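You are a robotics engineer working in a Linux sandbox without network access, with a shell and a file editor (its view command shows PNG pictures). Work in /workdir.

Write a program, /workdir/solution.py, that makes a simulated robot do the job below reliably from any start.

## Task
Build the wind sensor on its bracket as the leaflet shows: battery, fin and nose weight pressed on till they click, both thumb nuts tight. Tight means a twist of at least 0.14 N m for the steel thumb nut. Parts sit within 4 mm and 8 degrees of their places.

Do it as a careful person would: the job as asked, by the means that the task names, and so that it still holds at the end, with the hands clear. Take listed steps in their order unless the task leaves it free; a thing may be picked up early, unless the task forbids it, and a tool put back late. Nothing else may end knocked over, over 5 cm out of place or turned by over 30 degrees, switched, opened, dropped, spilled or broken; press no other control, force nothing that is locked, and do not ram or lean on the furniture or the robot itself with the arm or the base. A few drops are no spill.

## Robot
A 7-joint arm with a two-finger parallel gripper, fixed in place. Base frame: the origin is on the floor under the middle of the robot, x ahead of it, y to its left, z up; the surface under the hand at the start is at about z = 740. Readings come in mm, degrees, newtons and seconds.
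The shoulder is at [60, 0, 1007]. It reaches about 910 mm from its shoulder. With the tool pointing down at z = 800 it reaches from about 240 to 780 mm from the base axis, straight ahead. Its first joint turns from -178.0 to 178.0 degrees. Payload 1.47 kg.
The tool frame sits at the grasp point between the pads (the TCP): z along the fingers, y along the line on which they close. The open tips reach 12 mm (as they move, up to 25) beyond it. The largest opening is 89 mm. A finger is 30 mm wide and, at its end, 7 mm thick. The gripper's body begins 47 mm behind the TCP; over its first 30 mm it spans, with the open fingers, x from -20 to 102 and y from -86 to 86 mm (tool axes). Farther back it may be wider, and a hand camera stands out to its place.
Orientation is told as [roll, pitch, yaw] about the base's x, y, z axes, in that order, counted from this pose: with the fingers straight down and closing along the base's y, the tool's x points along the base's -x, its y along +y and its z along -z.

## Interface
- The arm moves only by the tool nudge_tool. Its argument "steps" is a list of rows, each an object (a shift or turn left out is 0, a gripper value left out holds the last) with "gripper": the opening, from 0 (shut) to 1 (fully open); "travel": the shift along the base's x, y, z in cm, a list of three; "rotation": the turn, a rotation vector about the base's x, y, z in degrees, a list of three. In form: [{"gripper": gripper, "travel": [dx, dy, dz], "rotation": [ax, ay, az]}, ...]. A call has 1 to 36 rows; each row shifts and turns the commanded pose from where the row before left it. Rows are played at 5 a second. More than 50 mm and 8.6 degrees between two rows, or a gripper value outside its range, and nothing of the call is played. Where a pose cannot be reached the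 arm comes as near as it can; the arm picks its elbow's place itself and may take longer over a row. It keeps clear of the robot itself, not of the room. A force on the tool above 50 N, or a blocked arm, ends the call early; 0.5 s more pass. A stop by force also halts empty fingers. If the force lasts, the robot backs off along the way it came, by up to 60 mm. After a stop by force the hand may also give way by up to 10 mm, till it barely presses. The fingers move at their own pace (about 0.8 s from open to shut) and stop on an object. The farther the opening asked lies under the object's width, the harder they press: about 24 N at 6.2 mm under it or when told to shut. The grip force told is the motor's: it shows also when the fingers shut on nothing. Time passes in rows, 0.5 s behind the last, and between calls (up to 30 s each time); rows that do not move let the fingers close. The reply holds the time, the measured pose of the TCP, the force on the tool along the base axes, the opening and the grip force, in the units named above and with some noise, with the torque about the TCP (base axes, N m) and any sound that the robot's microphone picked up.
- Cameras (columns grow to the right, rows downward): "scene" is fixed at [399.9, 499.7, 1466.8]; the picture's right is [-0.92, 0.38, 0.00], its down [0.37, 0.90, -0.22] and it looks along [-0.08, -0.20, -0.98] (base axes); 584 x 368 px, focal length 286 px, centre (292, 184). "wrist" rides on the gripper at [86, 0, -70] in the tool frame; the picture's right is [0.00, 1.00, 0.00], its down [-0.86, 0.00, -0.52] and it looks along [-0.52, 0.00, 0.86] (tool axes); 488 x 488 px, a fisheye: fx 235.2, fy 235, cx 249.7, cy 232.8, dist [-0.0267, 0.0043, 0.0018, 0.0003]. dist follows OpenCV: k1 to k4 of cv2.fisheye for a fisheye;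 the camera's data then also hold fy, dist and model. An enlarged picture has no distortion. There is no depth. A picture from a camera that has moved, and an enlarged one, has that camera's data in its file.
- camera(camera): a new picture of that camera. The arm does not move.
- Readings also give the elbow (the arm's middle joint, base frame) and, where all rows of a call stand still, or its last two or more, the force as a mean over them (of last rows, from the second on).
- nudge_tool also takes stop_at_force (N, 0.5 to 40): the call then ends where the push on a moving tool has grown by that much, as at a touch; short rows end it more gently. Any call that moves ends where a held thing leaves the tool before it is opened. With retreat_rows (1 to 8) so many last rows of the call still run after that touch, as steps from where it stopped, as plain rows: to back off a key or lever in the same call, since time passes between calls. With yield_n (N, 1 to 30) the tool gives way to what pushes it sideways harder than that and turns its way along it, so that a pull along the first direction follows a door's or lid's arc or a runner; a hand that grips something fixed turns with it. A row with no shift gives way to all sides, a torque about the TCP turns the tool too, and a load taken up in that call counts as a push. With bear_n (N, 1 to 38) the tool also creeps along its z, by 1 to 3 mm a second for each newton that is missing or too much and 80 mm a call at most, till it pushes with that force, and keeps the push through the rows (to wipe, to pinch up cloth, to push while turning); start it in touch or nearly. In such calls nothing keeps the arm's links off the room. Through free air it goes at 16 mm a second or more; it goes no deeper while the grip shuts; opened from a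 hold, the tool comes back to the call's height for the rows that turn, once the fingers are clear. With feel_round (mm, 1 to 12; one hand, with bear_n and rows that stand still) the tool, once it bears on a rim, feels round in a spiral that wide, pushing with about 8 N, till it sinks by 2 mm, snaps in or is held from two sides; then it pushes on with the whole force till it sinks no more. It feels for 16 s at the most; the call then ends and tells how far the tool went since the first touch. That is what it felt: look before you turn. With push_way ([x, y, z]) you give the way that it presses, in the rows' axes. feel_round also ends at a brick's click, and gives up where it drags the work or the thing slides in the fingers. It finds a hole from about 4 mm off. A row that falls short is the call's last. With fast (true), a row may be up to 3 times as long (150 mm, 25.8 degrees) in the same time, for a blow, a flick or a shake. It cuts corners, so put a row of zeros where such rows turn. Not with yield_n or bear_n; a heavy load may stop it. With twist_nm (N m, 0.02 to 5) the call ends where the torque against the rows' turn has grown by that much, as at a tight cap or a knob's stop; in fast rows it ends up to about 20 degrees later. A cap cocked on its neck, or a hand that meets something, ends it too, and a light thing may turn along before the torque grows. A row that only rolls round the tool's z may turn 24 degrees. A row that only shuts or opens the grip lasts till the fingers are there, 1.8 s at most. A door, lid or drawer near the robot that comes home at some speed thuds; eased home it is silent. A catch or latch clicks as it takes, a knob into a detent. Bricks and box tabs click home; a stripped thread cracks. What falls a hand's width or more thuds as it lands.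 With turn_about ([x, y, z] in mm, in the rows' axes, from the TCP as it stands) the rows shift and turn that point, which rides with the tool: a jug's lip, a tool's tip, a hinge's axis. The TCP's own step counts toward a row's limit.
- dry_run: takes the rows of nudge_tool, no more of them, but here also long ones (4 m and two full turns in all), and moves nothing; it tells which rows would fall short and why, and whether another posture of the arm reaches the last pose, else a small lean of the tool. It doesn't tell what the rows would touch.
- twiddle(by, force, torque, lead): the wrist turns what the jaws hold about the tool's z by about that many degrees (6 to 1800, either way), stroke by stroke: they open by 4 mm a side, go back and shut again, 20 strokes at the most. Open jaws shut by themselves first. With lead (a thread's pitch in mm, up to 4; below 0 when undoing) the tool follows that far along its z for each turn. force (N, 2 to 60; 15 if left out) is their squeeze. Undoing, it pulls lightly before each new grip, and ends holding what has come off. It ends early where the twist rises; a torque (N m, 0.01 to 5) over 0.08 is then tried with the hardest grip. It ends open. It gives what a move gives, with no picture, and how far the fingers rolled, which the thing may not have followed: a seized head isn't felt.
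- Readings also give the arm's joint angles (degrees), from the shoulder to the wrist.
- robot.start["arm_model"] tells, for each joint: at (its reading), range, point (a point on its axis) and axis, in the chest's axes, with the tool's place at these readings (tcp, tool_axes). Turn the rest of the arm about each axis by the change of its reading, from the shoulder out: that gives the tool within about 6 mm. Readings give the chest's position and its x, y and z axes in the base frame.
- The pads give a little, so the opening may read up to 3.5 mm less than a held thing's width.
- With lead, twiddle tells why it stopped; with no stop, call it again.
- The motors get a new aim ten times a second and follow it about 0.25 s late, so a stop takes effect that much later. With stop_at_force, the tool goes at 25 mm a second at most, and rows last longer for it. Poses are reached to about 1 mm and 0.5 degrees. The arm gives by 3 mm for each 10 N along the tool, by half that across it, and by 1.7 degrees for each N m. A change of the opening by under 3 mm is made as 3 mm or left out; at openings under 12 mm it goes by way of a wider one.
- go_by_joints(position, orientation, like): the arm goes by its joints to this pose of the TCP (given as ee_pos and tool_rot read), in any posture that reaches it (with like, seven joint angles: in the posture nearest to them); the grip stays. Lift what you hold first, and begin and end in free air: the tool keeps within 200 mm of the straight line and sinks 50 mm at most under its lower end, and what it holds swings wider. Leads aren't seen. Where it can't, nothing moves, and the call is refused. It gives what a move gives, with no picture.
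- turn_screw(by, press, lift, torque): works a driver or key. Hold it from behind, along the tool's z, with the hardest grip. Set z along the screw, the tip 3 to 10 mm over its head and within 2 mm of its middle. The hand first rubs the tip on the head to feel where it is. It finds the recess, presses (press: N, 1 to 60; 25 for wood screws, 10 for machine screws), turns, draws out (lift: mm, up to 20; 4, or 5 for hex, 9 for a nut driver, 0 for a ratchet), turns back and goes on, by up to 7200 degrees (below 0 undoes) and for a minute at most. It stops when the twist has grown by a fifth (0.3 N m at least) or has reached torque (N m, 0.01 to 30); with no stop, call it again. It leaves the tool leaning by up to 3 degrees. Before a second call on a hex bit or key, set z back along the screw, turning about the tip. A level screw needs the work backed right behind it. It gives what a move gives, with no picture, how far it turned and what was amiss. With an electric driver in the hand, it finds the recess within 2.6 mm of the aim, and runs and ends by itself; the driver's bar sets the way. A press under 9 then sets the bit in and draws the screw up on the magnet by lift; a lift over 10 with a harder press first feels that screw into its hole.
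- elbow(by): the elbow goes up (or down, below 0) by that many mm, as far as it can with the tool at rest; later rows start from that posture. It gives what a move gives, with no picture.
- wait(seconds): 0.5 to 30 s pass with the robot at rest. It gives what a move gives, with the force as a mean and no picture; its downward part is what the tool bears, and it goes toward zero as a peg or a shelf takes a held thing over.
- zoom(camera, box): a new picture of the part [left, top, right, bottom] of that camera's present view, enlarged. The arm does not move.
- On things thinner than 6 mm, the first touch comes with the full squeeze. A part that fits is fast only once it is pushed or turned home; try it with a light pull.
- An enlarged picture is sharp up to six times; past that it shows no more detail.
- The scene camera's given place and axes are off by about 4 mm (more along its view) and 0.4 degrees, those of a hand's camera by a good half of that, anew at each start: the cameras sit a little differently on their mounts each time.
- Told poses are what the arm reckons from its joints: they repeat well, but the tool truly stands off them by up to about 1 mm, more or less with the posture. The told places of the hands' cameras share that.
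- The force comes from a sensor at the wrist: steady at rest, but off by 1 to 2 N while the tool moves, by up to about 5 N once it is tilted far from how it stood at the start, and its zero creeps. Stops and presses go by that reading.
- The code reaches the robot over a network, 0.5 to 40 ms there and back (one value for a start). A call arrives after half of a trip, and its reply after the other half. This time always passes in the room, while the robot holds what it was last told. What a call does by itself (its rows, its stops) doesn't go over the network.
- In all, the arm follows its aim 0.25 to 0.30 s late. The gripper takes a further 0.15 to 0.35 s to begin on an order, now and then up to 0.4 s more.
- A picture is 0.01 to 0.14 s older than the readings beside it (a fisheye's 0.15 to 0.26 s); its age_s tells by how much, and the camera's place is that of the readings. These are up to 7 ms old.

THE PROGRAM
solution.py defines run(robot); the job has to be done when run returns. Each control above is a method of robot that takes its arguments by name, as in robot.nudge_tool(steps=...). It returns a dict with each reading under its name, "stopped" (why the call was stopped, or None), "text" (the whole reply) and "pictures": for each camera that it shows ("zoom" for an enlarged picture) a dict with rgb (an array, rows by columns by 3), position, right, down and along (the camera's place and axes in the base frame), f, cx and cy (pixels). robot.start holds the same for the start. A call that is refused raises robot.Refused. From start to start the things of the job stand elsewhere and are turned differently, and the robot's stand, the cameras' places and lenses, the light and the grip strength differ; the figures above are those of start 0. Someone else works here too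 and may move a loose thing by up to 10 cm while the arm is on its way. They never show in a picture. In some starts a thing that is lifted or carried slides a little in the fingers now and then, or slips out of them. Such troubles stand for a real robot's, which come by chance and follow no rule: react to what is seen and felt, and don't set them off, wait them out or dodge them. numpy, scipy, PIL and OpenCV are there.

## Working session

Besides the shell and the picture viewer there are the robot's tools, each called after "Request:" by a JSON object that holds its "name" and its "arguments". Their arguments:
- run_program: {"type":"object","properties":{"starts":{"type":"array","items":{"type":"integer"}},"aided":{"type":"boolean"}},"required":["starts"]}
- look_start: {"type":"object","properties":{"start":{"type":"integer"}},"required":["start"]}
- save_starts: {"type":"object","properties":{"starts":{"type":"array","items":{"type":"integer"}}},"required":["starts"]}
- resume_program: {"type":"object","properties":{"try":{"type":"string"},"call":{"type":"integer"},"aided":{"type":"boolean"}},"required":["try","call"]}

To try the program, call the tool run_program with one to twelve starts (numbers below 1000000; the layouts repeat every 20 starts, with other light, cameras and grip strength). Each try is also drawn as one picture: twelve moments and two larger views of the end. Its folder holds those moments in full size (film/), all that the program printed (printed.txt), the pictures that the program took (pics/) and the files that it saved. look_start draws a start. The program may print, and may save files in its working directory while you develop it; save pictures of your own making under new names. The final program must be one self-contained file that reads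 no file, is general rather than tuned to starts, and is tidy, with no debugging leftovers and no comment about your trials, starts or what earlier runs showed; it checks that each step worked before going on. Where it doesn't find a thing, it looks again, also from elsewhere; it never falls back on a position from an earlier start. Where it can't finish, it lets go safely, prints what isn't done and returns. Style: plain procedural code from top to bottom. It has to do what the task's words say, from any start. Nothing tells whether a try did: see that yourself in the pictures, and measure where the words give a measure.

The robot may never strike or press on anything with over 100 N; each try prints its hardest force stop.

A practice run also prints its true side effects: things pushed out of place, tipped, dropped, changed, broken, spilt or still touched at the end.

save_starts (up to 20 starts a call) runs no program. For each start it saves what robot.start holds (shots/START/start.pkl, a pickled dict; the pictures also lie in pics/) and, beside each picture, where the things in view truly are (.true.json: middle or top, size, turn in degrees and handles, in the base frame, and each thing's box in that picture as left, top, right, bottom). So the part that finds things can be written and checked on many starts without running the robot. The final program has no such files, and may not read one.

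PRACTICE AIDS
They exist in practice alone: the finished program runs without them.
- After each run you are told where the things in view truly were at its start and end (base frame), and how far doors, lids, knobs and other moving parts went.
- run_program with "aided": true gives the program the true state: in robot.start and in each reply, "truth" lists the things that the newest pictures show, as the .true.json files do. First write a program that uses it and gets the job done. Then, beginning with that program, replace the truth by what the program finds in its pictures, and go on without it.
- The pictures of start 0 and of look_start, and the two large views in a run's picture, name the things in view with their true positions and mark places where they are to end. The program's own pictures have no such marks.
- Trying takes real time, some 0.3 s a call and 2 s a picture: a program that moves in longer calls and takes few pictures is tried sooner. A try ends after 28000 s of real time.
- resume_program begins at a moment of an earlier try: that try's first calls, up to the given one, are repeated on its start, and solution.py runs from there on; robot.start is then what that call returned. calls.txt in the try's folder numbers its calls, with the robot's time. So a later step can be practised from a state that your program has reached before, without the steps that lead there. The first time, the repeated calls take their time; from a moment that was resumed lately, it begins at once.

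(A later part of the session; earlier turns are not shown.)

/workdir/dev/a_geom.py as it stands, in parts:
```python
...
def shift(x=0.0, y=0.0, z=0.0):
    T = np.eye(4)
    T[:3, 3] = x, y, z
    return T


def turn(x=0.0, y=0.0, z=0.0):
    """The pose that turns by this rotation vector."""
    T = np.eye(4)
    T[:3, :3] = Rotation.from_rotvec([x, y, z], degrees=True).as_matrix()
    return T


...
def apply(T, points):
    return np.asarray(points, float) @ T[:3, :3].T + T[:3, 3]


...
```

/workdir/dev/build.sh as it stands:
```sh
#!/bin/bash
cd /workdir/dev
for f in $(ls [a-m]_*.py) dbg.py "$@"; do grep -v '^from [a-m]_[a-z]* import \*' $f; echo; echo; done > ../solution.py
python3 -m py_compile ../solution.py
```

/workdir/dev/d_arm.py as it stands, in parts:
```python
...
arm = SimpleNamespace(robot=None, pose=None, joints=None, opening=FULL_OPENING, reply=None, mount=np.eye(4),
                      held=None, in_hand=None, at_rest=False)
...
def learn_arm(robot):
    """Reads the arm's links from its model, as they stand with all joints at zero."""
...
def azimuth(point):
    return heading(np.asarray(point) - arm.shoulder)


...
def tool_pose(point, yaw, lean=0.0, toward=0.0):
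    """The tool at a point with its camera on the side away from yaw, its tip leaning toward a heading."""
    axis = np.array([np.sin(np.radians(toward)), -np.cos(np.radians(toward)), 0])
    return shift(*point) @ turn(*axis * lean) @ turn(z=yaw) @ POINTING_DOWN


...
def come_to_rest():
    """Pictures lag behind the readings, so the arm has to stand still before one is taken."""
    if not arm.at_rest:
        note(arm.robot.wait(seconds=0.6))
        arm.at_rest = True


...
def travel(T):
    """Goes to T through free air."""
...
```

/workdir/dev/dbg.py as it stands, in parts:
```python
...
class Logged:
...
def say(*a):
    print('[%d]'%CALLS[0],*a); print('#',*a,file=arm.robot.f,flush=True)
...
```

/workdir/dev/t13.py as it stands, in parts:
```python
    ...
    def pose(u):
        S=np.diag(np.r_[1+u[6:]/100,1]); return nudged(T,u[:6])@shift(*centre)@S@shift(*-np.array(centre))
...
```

Request:
{"name": "run_program", "arguments": {"starts": [16], "aided": true}}

```text
start 16: the program ran to its end; ended at 4 s after 7 calls; force stops 0; side effects: none; picture: runs/025_start16/film.png
truly, at the start (base frame, mm): bearing middle [157.0, 352.0, 751.0], turned 57.0 degrees; bearing middle [41.0, 474.0, 751.0], turned -90.0 degrees; rotor hub middle [462.0, 182.0, 754.0], turned -161.0 degrees; wind cup middle [330.0, 492.0, 748.0], turned 85.0 degrees; wind cup middle [207.0, 455.0, 748.0], turned -103.0 degrees; wind cup middle [415.0, 595.0, 748.0], turned 16.0 degrees; vane arm middle [595.0, 25.0, 754.0], turned -43.0 degrees; tail fin middle [616.0, 179.0, 787.0], turned -71.0 degrees; nose weight middle [574.0, 370.0, 751.0], turned -104.0 degrees; sensor battery middle [449.0, 447.0, 756.0], turned 51.0 degrees; steel thumb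 nut middle [404.0, 321.0, 748.0], turned -85.0 degrees; steel thumb nut middle [266.0, 401.0, 748.0], turned -142.0 degrees; fin stand middle [615.0, 184.0, 748.0], turned -71.0 degrees
truly, at the end (base frame, mm): bearing middle [157.0, 352.0, 751.0], turned 57.0 degrees; bearing middle [41.0, 474.0, 751.0], turned -90.0 degrees; rotor hub middle [462.0, 182.0, 754.0], turned -161.0 degrees; wind cup middle [330.0, 492.0, 748.0], turned 85.0 degrees; wind cup middle [207.0, 455.0, 748.0], turned -103.0 degrees; wind cup middle [415.0, 595.0, 748.0], turned 16.0 degrees; vane arm middle [595.0, 25.0, 754.0], turned -43.0 degrees; tail fin middle [616.0, 179.0, 787.0], turned -71.0 degrees; nose weight middle [574.0, 370.0, 751.0], turned -104.0 degrees; sensor battery middle [449.0, 447.0, 756.0], turned 51.0 degrees; steel thumb nut middle [404.0, 321.0, 748.0], turned -85.0 degrees; steel thumb nut middle [266.0, 401.0, 748.0], turned -142.0 degrees
[0] [  50.4  499.4 1307. ] 91.11251093962653
[0] 1100 every row is in reach
[0] 1200 every row is in reach
[0] 1300 would fall short: row 11 (row 11: the arm is stretched; short by 52.0 mm and 7.0 degrees; no clear posture reaches the last pose from here; it does with the tool turned by [21.0, 22.0, 0.0] degrees about the base axes)
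[0] [array([  12.33,   25.95,    0.  ,   90.58,   81.11,  117.91, -117.49])]
```

```bash
cd /workdir; ls runs/025_start16/pics; python3 -c "
import cv2,glob,numpy as np
f=sorted(glob.glob('runs/025_start16/pics/*.png')); a=[cv2.imread(x) for x in f[-2:]]
a=[cv2.resize(x,None,fx=700/x.shape[0],fy=700/x.shape[0]) for x in a]; cv2.imwrite('pics/m1.png',np.hstack(a))"
```

```text
000_scene.json
000_scene.png
000_wrist.json
000_wrist.png
006_wrist.json
006_wrist.png
007_scene.json
007_scene.png
```

View /workdir/pics/m1.png

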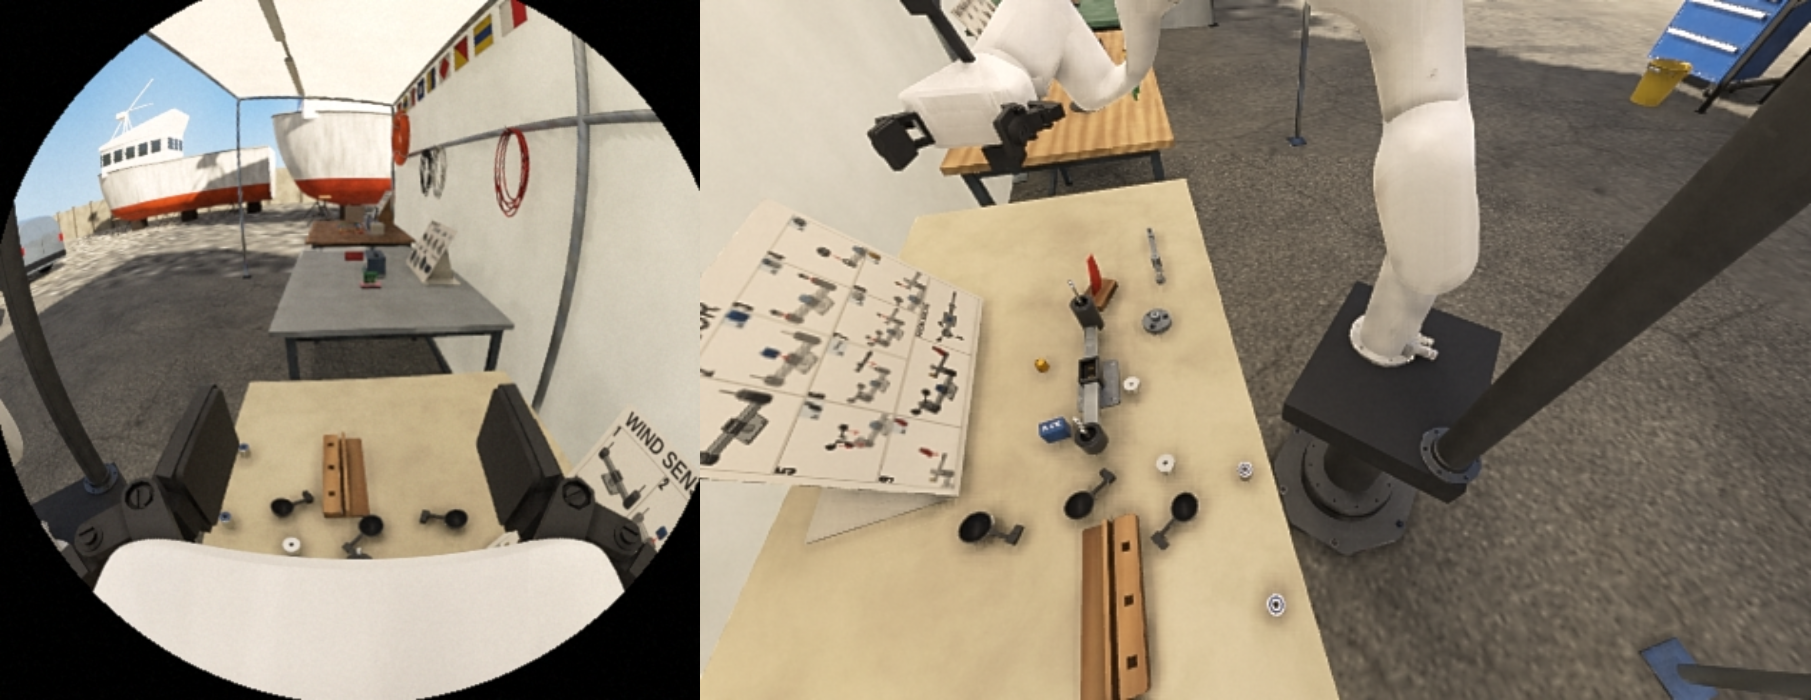

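```bash
cd /workdir/dev; cat > e10.py <<'E'
def run(robot):
    learn_arm(robot); arm.robot=Logged(robot); out=[]
    az0=azimuth(arm.pose[:3,3]); azs=[-55,-20,15,50,85,120]
    if az0>30: azs=azs[::-1]
    for az in azs:
        T=tool_pose(apply(shift(*arm.shoulder[:2])@turn(z=az),[490,0,1090]),az+180,15,az)
        try: travel(T)
        except Trouble as e: say(az,e); continue
        come_to_rest(); r=arm.robot.camera(camera='wrist')
        out.append(dict(pic=r['pictures']['wrist'],tool=arm.pose,opening=arm.opening,truth=r.get('truth'),az=az))
    pickle.dump(out,open('sweep.pkl','wb'))
E
./build.sh e10.py
```

```text
(no output)
```

Request:
{"name": "run_program", "arguments": {"starts": [0,1,2,3,4,5,6,7,8,9,10,11], "aided": true}}

```text
start 0: the program ran to its end; ended at 20 s after 23 calls; force stops 0; side effects: none; picture: runs/026_start0/film.png
truly, at the start (base frame, mm): bearing middle [510.0, 454.0, 751.0], turned 117.0 degrees; bearing middle [226.0, 513.0, 751.0], turned 125.0 degrees; rotor hub middle [455.0, 277.0, 754.0], turned -60.0 degrees; wind cup middle [151.0, 577.0, 748.0], turned 162.0 degrees; wind cup middle [407.0, 495.0, 748.0], turned 66.0 degrees; wind cup middle [621.0, 453.0, 748.0], turned -95.0 degrees; vane arm middle [658.0, 277.0, 754.0], turned -69.0 degrees; tail fin middle [776.0, 158.0, 787.0], turned -53.0 degrees; nose weight middle [857.0, 192.0, 751.0], turned 146.0 degrees; sensor battery middle [540.0, 229.0, 756.0], turned 139.0 degrees; steel thumb nut middle [287.0, 284.0, 748.0], turned -112.0 degrees; steel thumb nut middle [340.0, 366.0, 748.0], turned 37.0 degrees; cup stand middle [289.0, 571.0, 752.0], turned -45.0 degrees
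truly, at the end (base frame, mm): bearing middle [510.0, 454.0, 751.0], turned 117.0 degrees; bearing middle [226.0, 513.0, 751.0], turned 125.0 degrees; rotor hub middle [455.0, 277.0, 754.0], turned -60.0 degrees; wind cup middle [151.0, 577.0, 748.0], turned 162.0 degrees; wind cup middle [407.0, 495.0, 748.0], turned 66.0 degrees; wind cup middle [621.0, 453.0, 748.0], turned -95.0 degrees; vane arm middle [658.0, 277.0, 754.0], turned -69.0 degrees; tail fin middle [776.0, 158.0, 787.0], turned -53.0 degrees; nose weight middle [857.0, 192.0, 751.0], turned 146.0 degrees; sensor battery middle [540.0, 229.0, 756.0], turned 139.0 degrees; steel thumb nut middle [287.0, 284.0, 748.0], turned -112.0 degrees; steel thumb nut middle [340.0, 366.0, 748.0], turned 37.0 degrees
[4] 120 no free way for the hand

start 1: the program ran to its end; ended at 22 s after 23 calls; force stops 0; side effects: none; picture: runs/026_start1/film.png
truly, at the start (base frame, mm): bearing middle [292.0, 398.0, 751.0], turned 106.0 degrees; bearing middle [290.0, 253.0, 751.0], turned -74.0 degrees; rotor hub middle [330.0, 70.0, 754.0], turned -73.0 degrees; wind cup middle [593.0, 557.0, 748.0], turned -51.0 degrees; wind cup middle [537.0, 310.0, 748.0], turned -47.0 degrees; wind cup middle [467.0, 486.0, 752.0], turned 170.0 degrees; vane arm middle [661.0, -220.0, 754.0], turned -88.0 degrees; tail fin middle [412.0, -237.0, 787.0], turned -124.0 degrees; nose weight middle [443.0, 39.0, 751.0], turned -14.0 degrees; sensor battery middle [525.0, -27.0, 756.0], turned -177.0 degrees; steel thumb nut middle [293.0, 299.0, 748.0], turned 88.0 degrees; steel thumb nut middle [469.0, -42.0, 748.0], turned 120.0 degrees; leaflet middle [731.0, 198.0, 873.0], turned -77.0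 degrees; cup stand middle [421.0, 490.0, 752.0], turned -75.0 degrees
truly, at the end (base frame, mm): bearing middle [292.0, 398.0, 751.0], turned 106.0 degrees; bearing middle [290.0, 253.0, 751.0], turned -74.0 degrees; rotor hub middle [330.0, 70.0, 754.0], turned -73.0 degrees; wind cup middle [593.0, 557.0, 748.0], turned -51.0 degrees; wind cup middle [537.0, 310.0, 748.0], turned -47.0 degrees; wind cup middle [467.0, 486.0, 752.0], turned 170.0 degrees; vane arm middle [661.0, -220.0, 754.0], turned -88.0 degrees; tail fin middle [412.0, -237.0, 787.0], turned -124.0 degrees; nose weight middle [443.0, 39.0, 751.0], turned -14.0 degrees; sensor battery middle [525.0, -27.0, 756.0], turned -177.0 degrees; steel thumb nut middle [293.0, 299.0, 748.0], turned 88.0 degrees; steel thumb nut middle [469.0, -42.0, 748.0], turned 120.0 degrees; fin stand middle [415.0, -232.0, 748.0], turned -124.0 degrees
[4] 120 no free way for the hand

start 2: the program ran to its end; ended at 21 s after 22 calls; force stops 0; side effects: none; picture: runs/026_start2/film.png
truly, at the start (base frame, mm): bearing middle [467.0, 511.0, 751.0], turned -71.0 degrees; bearing middle [361.0, 336.0, 751.0], turned -144.0 degrees; rotor hub middle [638.0, 372.0, 754.0], turned -62.0 degrees; wind cup middle [428.0, 441.0, 748.0], turned 11.0 degrees; wind cup middle [416.0, 644.0, 748.0], turned -64.0 degrees; wind cup middle [481.0, 253.0, 748.0], turned -131.0 degrees; vane arm middle [551.0, -28.0, 754.0], turned 85.0 degrees; tail fin middle [483.0, -83.0, 787.0], turned -71.0 degrees; nose weight middle [610.0, -52.0, 751.0], turned 68.0 degrees; sensor battery middle [633.0, 52.0, 756.0], turned -43.0 degrees; steel thumb nut middle [558.0, 398.0, 748.0], turned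 -62.0 degrees; steel thumb nut middle [502.0, 157.0, 748.0], turned -71.0 degrees; fin stand middle [481.0, -78.0, 748.0], turned -71.0 degrees
truly, at the end (base frame, mm): bearing middle [467.0, 511.0, 751.0], turned -71.0 degrees; bearing middle [361.0, 336.0, 751.0], turned -144.0 degrees; rotor hub middle [638.0, 372.0, 754.0], turned -62.0 degrees; wind cup middle [428.0, 441.0, 748.0], turned 11.0 degrees; wind cup middle [416.0, 644.0, 748.0], turned -64.0 degrees; wind cup middle [481.0, 253.0, 748.0], turned -131.0 degrees; vane arm middle [551.0, -28.0, 754.0], turned 85.0 degrees; tail fin middle [483.0, -83.0, 787.0], turned -71.0 degrees; nose weight middle [610.0, -52.0, 751.0], turned 68.0 degrees; steel thumb nut middle [558.0, 398.0, 748.0], turned -62.0 degrees; steel thumb nut middle [502.0, 157.0, 748.0], turned -71.0 degrees
[18] 120 no free way for the hand

start 3: the program ran to its end; ended at 23 s after 23 calls; force stops 0; side effects: none; picture: runs/026_start3/film.png
truly, at the start (base frame, mm): bearing middle [370.0, 345.0, 751.0], turned 10.0 degrees; bearing middle [580.0, 448.0, 751.0], turned 111.0 degrees; rotor hub middle [517.0, 244.0, 754.0], turned -16.0 degrees; wind cup middle [457.0, 306.0, 748.0], turned -150.0 degrees; wind cup middle [512.0, 521.0, 748.0], turned 127.0 degrees; wind cup middle [279.0, 668.0, 748.0], turned 43.0 degrees; vane arm middle [685.0, 34.0, 754.0], turned 94.0 degrees; tail fin middle [823.0, 76.0, 787.0], turned -50.0 degrees; nose weight middle [527.0, 378.0, 751.0], turned -81.0 degrees; sensor battery middle [305.0, 375.0, 756.0], turned 106.0 degrees; steel thumb nut middle [635.0, 167.0, 748.0], turned -47.0 degrees; steel thumb nut middle [717.0, 279.0, 748.0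], turned 99.0 degrees; cup stand middle [395.0, 536.0, 752.0], turned -45.0 degrees
truly, at the end (base frame, mm): bearing middle [370.0, 345.0, 751.0], turned 10.0 degrees; bearing middle [580.0, 448.0, 751.0], turned 111.0 degrees; rotor hub middle [517.0, 244.0, 754.0], turned -16.0 degrees; wind cup middle [457.0, 306.0, 748.0], turned -150.0 degrees; wind cup middle [512.0, 521.0, 748.0], turned 127.0 degrees; wind cup middle [279.0, 668.0, 748.0], turned 43.0 degrees; vane arm middle [685.0, 34.0, 754.0], turned 94.0 degrees; tail fin middle [823.0, 76.0, 787.0], turned -50.0 degrees; nose weight middle [527.0, 378.0, 751.0], turned -81.0 degrees; sensor battery middle [305.0, 375.0, 756.0], turned 106.0 degrees; steel thumb nut middle [635.0, 167.0, 748.0], turned -47.0 degrees; steel thumb nut middle [717.0, 279.0, 748.0], turned 99.0 degrees
[4] 120 no free way for the hand

start 4: the program ran to its end; ended at 21 s after 22 calls; force stops 0; side effects: none; picture: runs/026_start4/film.png
truly, at the start (base frame, mm): bearing middle [356.0, -281.0, 751.0], turned 160.0 degrees; bearing middle [438.0, -290.0, 751.0], turned 32.0 degrees; rotor hub middle [646.0, -64.0, 754.0], turned 63.0 degrees; wind cup middle [386.0, 354.0, 748.0], turned 63.0 degrees; wind cup middle [494.0, 17.0, 748.0], turned 41.0 degrees; wind cup middle [363.0, -112.0, 748.0], turned 146.0 degrees; vane arm middle [441.0, -513.0, 754.0], turned -111.0 degrees; tail fin middle [610.0, -458.0, 787.0], turned -77.0 degrees; nose weight middle [544.0, -546.0, 751.0], turned 20.0 degrees; sensor battery middle [604.0, -189.0, 756.0], turned -137.0 degrees; steel thumb nut middle [591.0, -243.0, 748.0], turned 163.0 degrees; steel thumb nut middle [342.0, 154.0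, 748.0], turned -76.0 degrees; cup stand middle [508.0, 150.0, 752.0], turned -90.0 degrees
truly, at the end (base frame, mm): bearing middle [356.0, -281.0, 751.0], turned 160.0 degrees; bearing middle [438.0, -290.0, 751.0], turned 32.0 degrees; rotor hub middle [646.0, -64.0, 754.0], turned 63.0 degrees; wind cup middle [386.0, 354.0, 748.0], turned 63.0 degrees; wind cup middle [494.0, 17.0, 748.0], turned 41.0 degrees; wind cup middle [363.0, -112.0, 748.0], turned 146.0 degrees; vane arm middle [441.0, -513.0, 754.0], turned -111.0 degrees; tail fin middle [610.0, -458.0, 787.0], turned -77.0 degrees; sensor battery middle [604.0, -189.0, 756.0], turned -137.0 degrees; steel thumb nut middle [591.0, -243.0, 748.0], turned 163.0 degrees; steel thumb nut middle [342.0, 154.0, 748.0], turned -76.0 degrees
[18] 120 no free way for the hand

start 5: the program ran to its end; ended at 23 s after 22 calls; force stops 0; side effects: none; picture: runs/026_start5/film.png
truly, at the start (base frame, mm): bearing middle [508.0, 503.0, 751.0], turned 29.0 degrees; bearing middle [578.0, 555.0, 751.0], turned -51.0 degrees; rotor hub middle [224.0, 526.0, 754.0], turned 145.0 degrees; wind cup middle [402.0, 307.0, 748.0], turned 174.0 degrees; wind cup middle [455.0, 656.0, 748.0], turned 111.0 degrees; wind cup middle [451.0, 378.0, 748.0], turned 144.0 degrees; vane arm middle [651.0, 241.0, 754.0], turned 59.0 degrees; tail fin middle [911.0, 210.0, 787.0], turned -42.0 degrees; nose weight middle [559.0, 96.0, 751.0], turned 62.0 degrees; sensor battery middle [655.0, 72.0, 756.0], turned -148.0 degrees; steel thumb nut middle [532.0, 167.0, 748.0], turned 5.0 degrees; steel thumb nut middle [578.0, 276.0, 748.0], turned 48.0 degrees
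truly, at the end (base frame, mm): bearing middle [508.0, 503.0, 751.0], turned 29.0 degrees; bearing middle [578.0, 555.0, 751.0], turned -51.0 degrees; rotor hub middle [224.0, 526.0, 754.0], turned 145.0 degrees; wind cup middle [402.0, 307.0, 748.0], turned 174.0 degrees; wind cup middle [455.0, 656.0, 748.0], turned 111.0 degrees; wind cup middle [451.0, 378.0, 748.0], turned 144.0 degrees; vane arm middle [651.0, 241.0, 754.0], turned 59.0 degrees; tail fin middle [911.0, 210.0, 787.0], turned -42.0 degrees; nose weight middle [559.0, 96.0, 751.0], turned 62.0 degrees; sensor battery middle [655.0, 72.0, 756.0], turned -148.0 degrees; steel thumb nut middle [532.0, 167.0, 748.0], turned 5.0 degrees; steel thumb nut middle [578.0, 276.0, 748.0], turned 48.0 degrees
[18] 120 no free way for the hand

start 6: the program ran to its end; ended at 22 s after 22 calls; force stops 0; side effects: none; picture: runs/026_start6/film.png
truly, at the start (base frame, mm): bearing middle [420.0, 144.0, 751.0], turned 45.0 degrees; bearing middle [816.0, 255.0, 751.0], turned 48.0 degrees; rotor hub middle [657.0, 303.0, 754.0], turned -90.0 degrees; wind cup middle [394.0, 256.0, 748.0], turned 107.0 degrees; wind cup middle [453.0, 337.0, 748.0], turned 131.0 degrees; wind cup middle [508.0, 384.0, 748.0], turned 92.0 degrees; vane arm middle [624.0, -270.0, 754.0], turned -1.0 degrees; tail fin middle [632.0, -113.0, 787.0], turned -80.0 degrees; nose weight middle [497.0, 44.0, 751.0], turned 172.0 degrees; sensor battery middle [570.0, 278.0, 756.0], turned 177.0 degrees; steel thumb nut middle [757.0, 198.0, 748.0], turned 6.0 degrees; steel thumb nut middle [786.0, 26.0, 748.0], turned -133.0 degrees
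truly, at the end (base frame, mm): bearing middle [420.0, 144.0, 751.0], turned 45.0 degrees; bearing middle [816.0, 255.0, 751.0], turned 48.0 degrees; rotor hub middle [657.0, 303.0, 754.0], turned -90.0 degrees; wind cup middle [394.0, 256.0, 748.0], turned 107.0 degrees; wind cup middle [453.0, 337.0, 748.0], turned 131.0 degrees; wind cup middle [508.0, 384.0, 748.0], turned 92.0 degrees; vane arm middle [624.0, -270.0, 754.0], turned -1.0 degrees; tail fin middle [632.0, -113.0, 787.0], turned -80.0 degrees; nose weight middle [497.0, 44.0, 751.0], turned 172.0 degrees; sensor battery middle [570.0, 278.0, 756.0], turned 177.0 degrees; steel thumb nut middle [757.0, 198.0, 748.0], turned 6.0 degrees; steel thumb nut middle [786.0, 26.0, 748.0], turned -133.0 degrees
[18] 120 no free way for the hand

start 7: the program ran to its end; ended at 21 s after 22 calls; force stops 0; side effects: none; picture: runs/026_start7/film.png
truly, at the start (base frame, mm): bearing middle [638.0, -22.0, 751.0], turned -38.0 degrees; bearing middle [615.0, -85.0, 751.0], turned -113.0 degrees; rotor hub middle [223.0, 352.0, 754.0], turned 74.0 degrees; wind cup middle [443.0, 342.0, 748.0], turned 45.0 degrees; wind cup middle [652.0, 296.0, 748.0], turned -45.0 degrees; wind cup middle [473.0, 469.0, 748.0], turned 34.0 degrees; vane arm middle [515.0, 118.0, 754.0], turned 1.0 degrees; tail fin middle [868.0, 59.0, 787.0], turned -75.0 degrees; nose weight middle [694.0, -28.0, 751.0], turned -142.0 degrees; sensor battery middle [575.0, 346.0, 756.0], turned -76.0 degrees; steel thumb nut middle [632.0, 365.0, 748.0], turned 68.0 degrees; steel thumb nut middle [673.0, 195.0, 748.0], turned 148.0 degrees
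truly, at the end (base frame, mm): bearing middle [638.0, -22.0, 751.0], turned -38.0 degrees; bearing middle [615.0, -85.0, 751.0], turned -113.0 degrees; rotor hub middle [223.0, 352.0, 754.0], turned 74.0 degrees; wind cup middle [443.0, 342.0, 748.0], turned 45.0 degrees; wind cup middle [652.0, 296.0, 748.0], turned -45.0 degrees; wind cup middle [473.0, 469.0, 748.0], turned 34.0 degrees; vane arm middle [515.0, 118.0, 754.0], turned 1.0 degrees; tail fin middle [868.0, 59.0, 787.0], turned -75.0 degrees; nose weight middle [694.0, -28.0, 751.0], turned -142.0 degrees; sensor battery middle [575.0, 346.0, 756.0], turned -76.0 degrees; steel thumb nut middle [632.0, 365.0, 748.0], turned 68.0 degrees; steel thumb nut middle [673.0, 195.0, 748.0], turned 148.0 degrees; cup stand middle [359.0, 430.0, 752.0], turned -45.0 degrees
[18] 120 no free way for the hand

start 8: the program ran to its end; ended at 18 s after 22 calls; force stops 0; side effects: none; picture: runs/026_start8/film.png
truly, at the start (base frame, mm): bearing middle [348.0, 383.0, 751.0], turned 74.0 degrees; bearing middle [564.0, 141.0, 751.0], turned -10.0 degrees; rotor hub middle [197.0, 554.0, 754.0], turned -64.0 degrees; wind cup middle [291.0, 541.0, 748.0], turned 155.0 degrees; wind cup middle [453.0, 575.0, 752.0], turned 169.0 degrees; wind cup middle [533.0, 529.0, 748.0], turned 54.0 degrees; vane arm middle [703.0, 178.0, 754.0], turned -49.0 degrees; tail fin middle [810.0, 256.0, 787.0], turned -52.0 degrees; nose weight middle [855.0, 93.0, 751.0], turned -98.0 degrees; sensor battery middle [479.0, 386.0, 756.0], turned -82.0 degrees; steel thumb nut middle [339.0, 452.0, 748.0], turned 63.0 degrees; steel thumb nut middle [226.0, 410.0, 748.0], turned 25.0 degrees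; cup stand middle [419.0, 561.0, 752.0], turned -39.0 degrees
truly, at the end (base frame, mm): bearing middle [348.0, 383.0, 751.0], turned 74.0 degrees; bearing middle [564.0, 141.0, 751.0], turned -10.0 degrees; rotor hub middle [197.0, 554.0, 754.0], turned -64.0 degrees; wind cup middle [291.0, 541.0, 748.0], turned 155.0 degrees; wind cup middle [453.0, 575.0, 752.0], turned 169.0 degrees; wind cup middle [533.0, 529.0, 748.0], turned 54.0 degrees; vane arm middle [703.0, 178.0, 754.0], turned -49.0 degrees; tail fin middle [810.0, 256.0, 787.0], turned -52.0 degrees; nose weight middle [855.0, 93.0, 751.0], turned -98.0 degrees; sensor battery middle [479.0, 386.0, 756.0], turned -82.0 degrees; steel thumb nut middle [339.0, 452.0, 748.0], turned 63.0 degrees; steel thumb nut middle [226.0, 410.0, 748.0], turned 25.0 degrees
[3] 120 no free way for the hand

start 9: the program ran to its end; ended at 20 s after 23 calls; force stops 0; side effects: none; picture: runs/026_start9/film.png
truly, at the start (base frame, mm): bearing middle [609.0, -12.0, 751.0], turned 75.0 degrees; bearing middle [602.0, 56.0, 751.0], turned -148.0 degrees; rotor hub middle [479.0, 233.0, 754.0], turned -127.0 degrees; wind cup middle [432.0, 393.0, 752.0], turned 123.0 degrees; wind cup middle [544.0, 387.0, 748.0], turned 92.0 degrees; wind cup middle [345.0, 312.0, 748.0], turned -112.0 degrees; vane arm middle [529.0, 163.0, 754.0], turned 44.0 degrees; tail fin middle [931.0, 132.0, 787.0], turned -10.0 degrees; nose weight middle [664.0, 113.0, 751.0], turned 172.0 degrees; sensor battery middle [636.0, 263.0, 756.0], turned -149.0 degrees; steel thumb nut middle [802.0, 113.0, 748.0], turned 162.0 degrees; steel thumb nut middle [717.0, 274.0, 748.0], turned -114.0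 degrees; cup stand middle [364.0, 432.0, 752.0], turned -46.0 degrees
truly, at the end (base frame, mm): bearing middle [609.0, -12.0, 751.0], turned 75.0 degrees; bearing middle [602.0, 56.0, 751.0], turned -148.0 degrees; rotor hub middle [479.0, 233.0, 754.0], turned -127.0 degrees; wind cup middle [432.0, 393.0, 752.0], turned 123.0 degrees; wind cup middle [544.0, 387.0, 748.0], turned 92.0 degrees; wind cup middle [345.0, 312.0, 748.0], turned -112.0 degrees; vane arm middle [529.0, 163.0, 754.0], turned 44.0 degrees; tail fin middle [931.0, 132.0, 787.0], turned -10.0 degrees; nose weight middle [664.0, 113.0, 751.0], turned 172.0 degrees; sensor battery middle [636.0, 263.0, 756.0], turned -149.0 degrees; steel thumb nut middle [802.0, 113.0, 748.0], turned 162.0 degrees; steel thumb nut middle [717.0, 274.0, 748.0], turned -114.0 degrees
[4] 120 no free way for the hand

start 10: the program ran to its end; ended at 23 s after 23 calls; force stops 0; side effects: none; picture: runs/026_start10/film.png
truly, at the start (base frame, mm): bearing middle [566.0, 268.0, 751.0], turned 127.0 degrees; bearing middle [557.0, 408.0, 751.0], turned -116.0 degrees; rotor hub middle [236.0, 516.0, 754.0], turned -62.0 degrees; wind cup middle [309.0, 442.0, 748.0], turned 103.0 degrees; wind cup middle [670.0, 370.0, 748.0], turned -121.0 degrees; wind cup middle [571.0, 501.0, 748.0], turned 105.0 degrees; vane arm middle [742.0, -3.0, 754.0], turned 159.0 degrees; tail fin middle [931.0, 50.0, 787.0], turned -65.0 degrees; nose weight middle [750.0, 128.0, 751.0], turned -70.0 degrees; sensor battery middle [426.0, 319.0, 756.0], turned -160.0 degrees; steel thumb nut middle [531.0, 196.0, 748.0], turned 132.0 degrees; steel thumb nut middle [792.0, 165.0, 748.0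], turned -101.0 degrees; cup stand middle [430.0, 501.0, 752.0], turned -45.0 degrees
truly, at the end (base frame, mm): bearing middle [566.0, 268.0, 751.0], turned 127.0 degrees; rotor hub middle [236.0, 516.0, 754.0], turned -62.0 degrees; wind cup middle [309.0, 442.0, 748.0], turned 103.0 degrees; wind cup middle [670.0, 370.0, 748.0], turned -121.0 degrees; vane arm middle [742.0, -3.0, 754.0], turned 159.0 degrees; tail fin middle [931.0, 50.0, 787.0], turned -65.0 degrees; nose weight middle [750.0, 128.0, 751.0], turned -70.0 degrees; sensor battery middle [426.0, 319.0, 756.0], turned -160.0 degrees; steel thumb nut middle [531.0, 196.0, 748.0], turned 132.0 degrees; steel thumb nut middle [792.0, 165.0, 748.0], turned -101.0 degrees
[4] 120 no free way for the hand

start 11: the program ran to its end; ended at 20 s after 22 calls; force stops 0; side effects: none; picture: runs/026_start11/film.png
truly, at the start (base frame, mm): bearing middle [156.0, 615.0, 751.0], turned 45.0 degrees; bearing middle [-180.0, 635.0, 751.0], turned -14.0 degrees; rotor hub middle [-270.0, 353.0, 754.0], turned -46.0 degrees; wind cup middle [67.0, 640.0, 748.0], turned -13.0 degrees; wind cup middle [-27.0, 488.0, 748.0], turned -95.0 degrees; wind cup middle [65.0, 473.0, 749.0], turned 177.0 degrees; vane arm middle [294.0, 426.0, 754.0], turned 85.0 degrees; tail fin middle [442.0, 654.0, 787.0], turned 5.0 degrees; nose weight middle [243.0, 571.0, 751.0], turned 177.0 degrees; sensor battery middle [257.0, 653.0, 756.0], turned 150.0 degrees; steel thumb nut middle [9.0, 393.0, 748.0], turned 37.0 degrees; steel thumb nut middle [190.0, 390.0, 748.0], turned 132.0 degrees; cup stand middle [-200.0, 508.0, 752.0], turned 0.0 degrees
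truly, at the end (base frame, mm): bearing middle [156.0, 615.0, 751.0], turned 45.0 degrees; bearing middle [-180.0, 635.0, 751.0], turned -14.0 degrees; rotor hub middle [-270.0, 353.0, 754.0], turned -46.0 degrees; wind cup middle [67.0, 640.0, 748.0], turned -13.0 degrees; wind cup middle [-27.0, 488.0, 748.0], turned -95.0 degrees; wind cup middle [65.0, 473.0, 749.0], turned 177.0 degrees; vane arm middle [294.0, 426.0, 754.0], turned 85.0 degrees; tail fin middle [442.0, 654.0, 787.0], turned 5.0 degrees; nose weight middle [243.0, 571.0, 751.0], turned 177.0 degrees; sensor battery middle [257.0, 653.0, 756.0], turned 150.0 degrees; steel thumb nut middle [9.0, 393.0, 748.0], turned 37.0 degrees; steel thumb nut middle [190.0, 390.0, 748.0], turned 132.0 degrees
[3] 120 no free way for the hand
```

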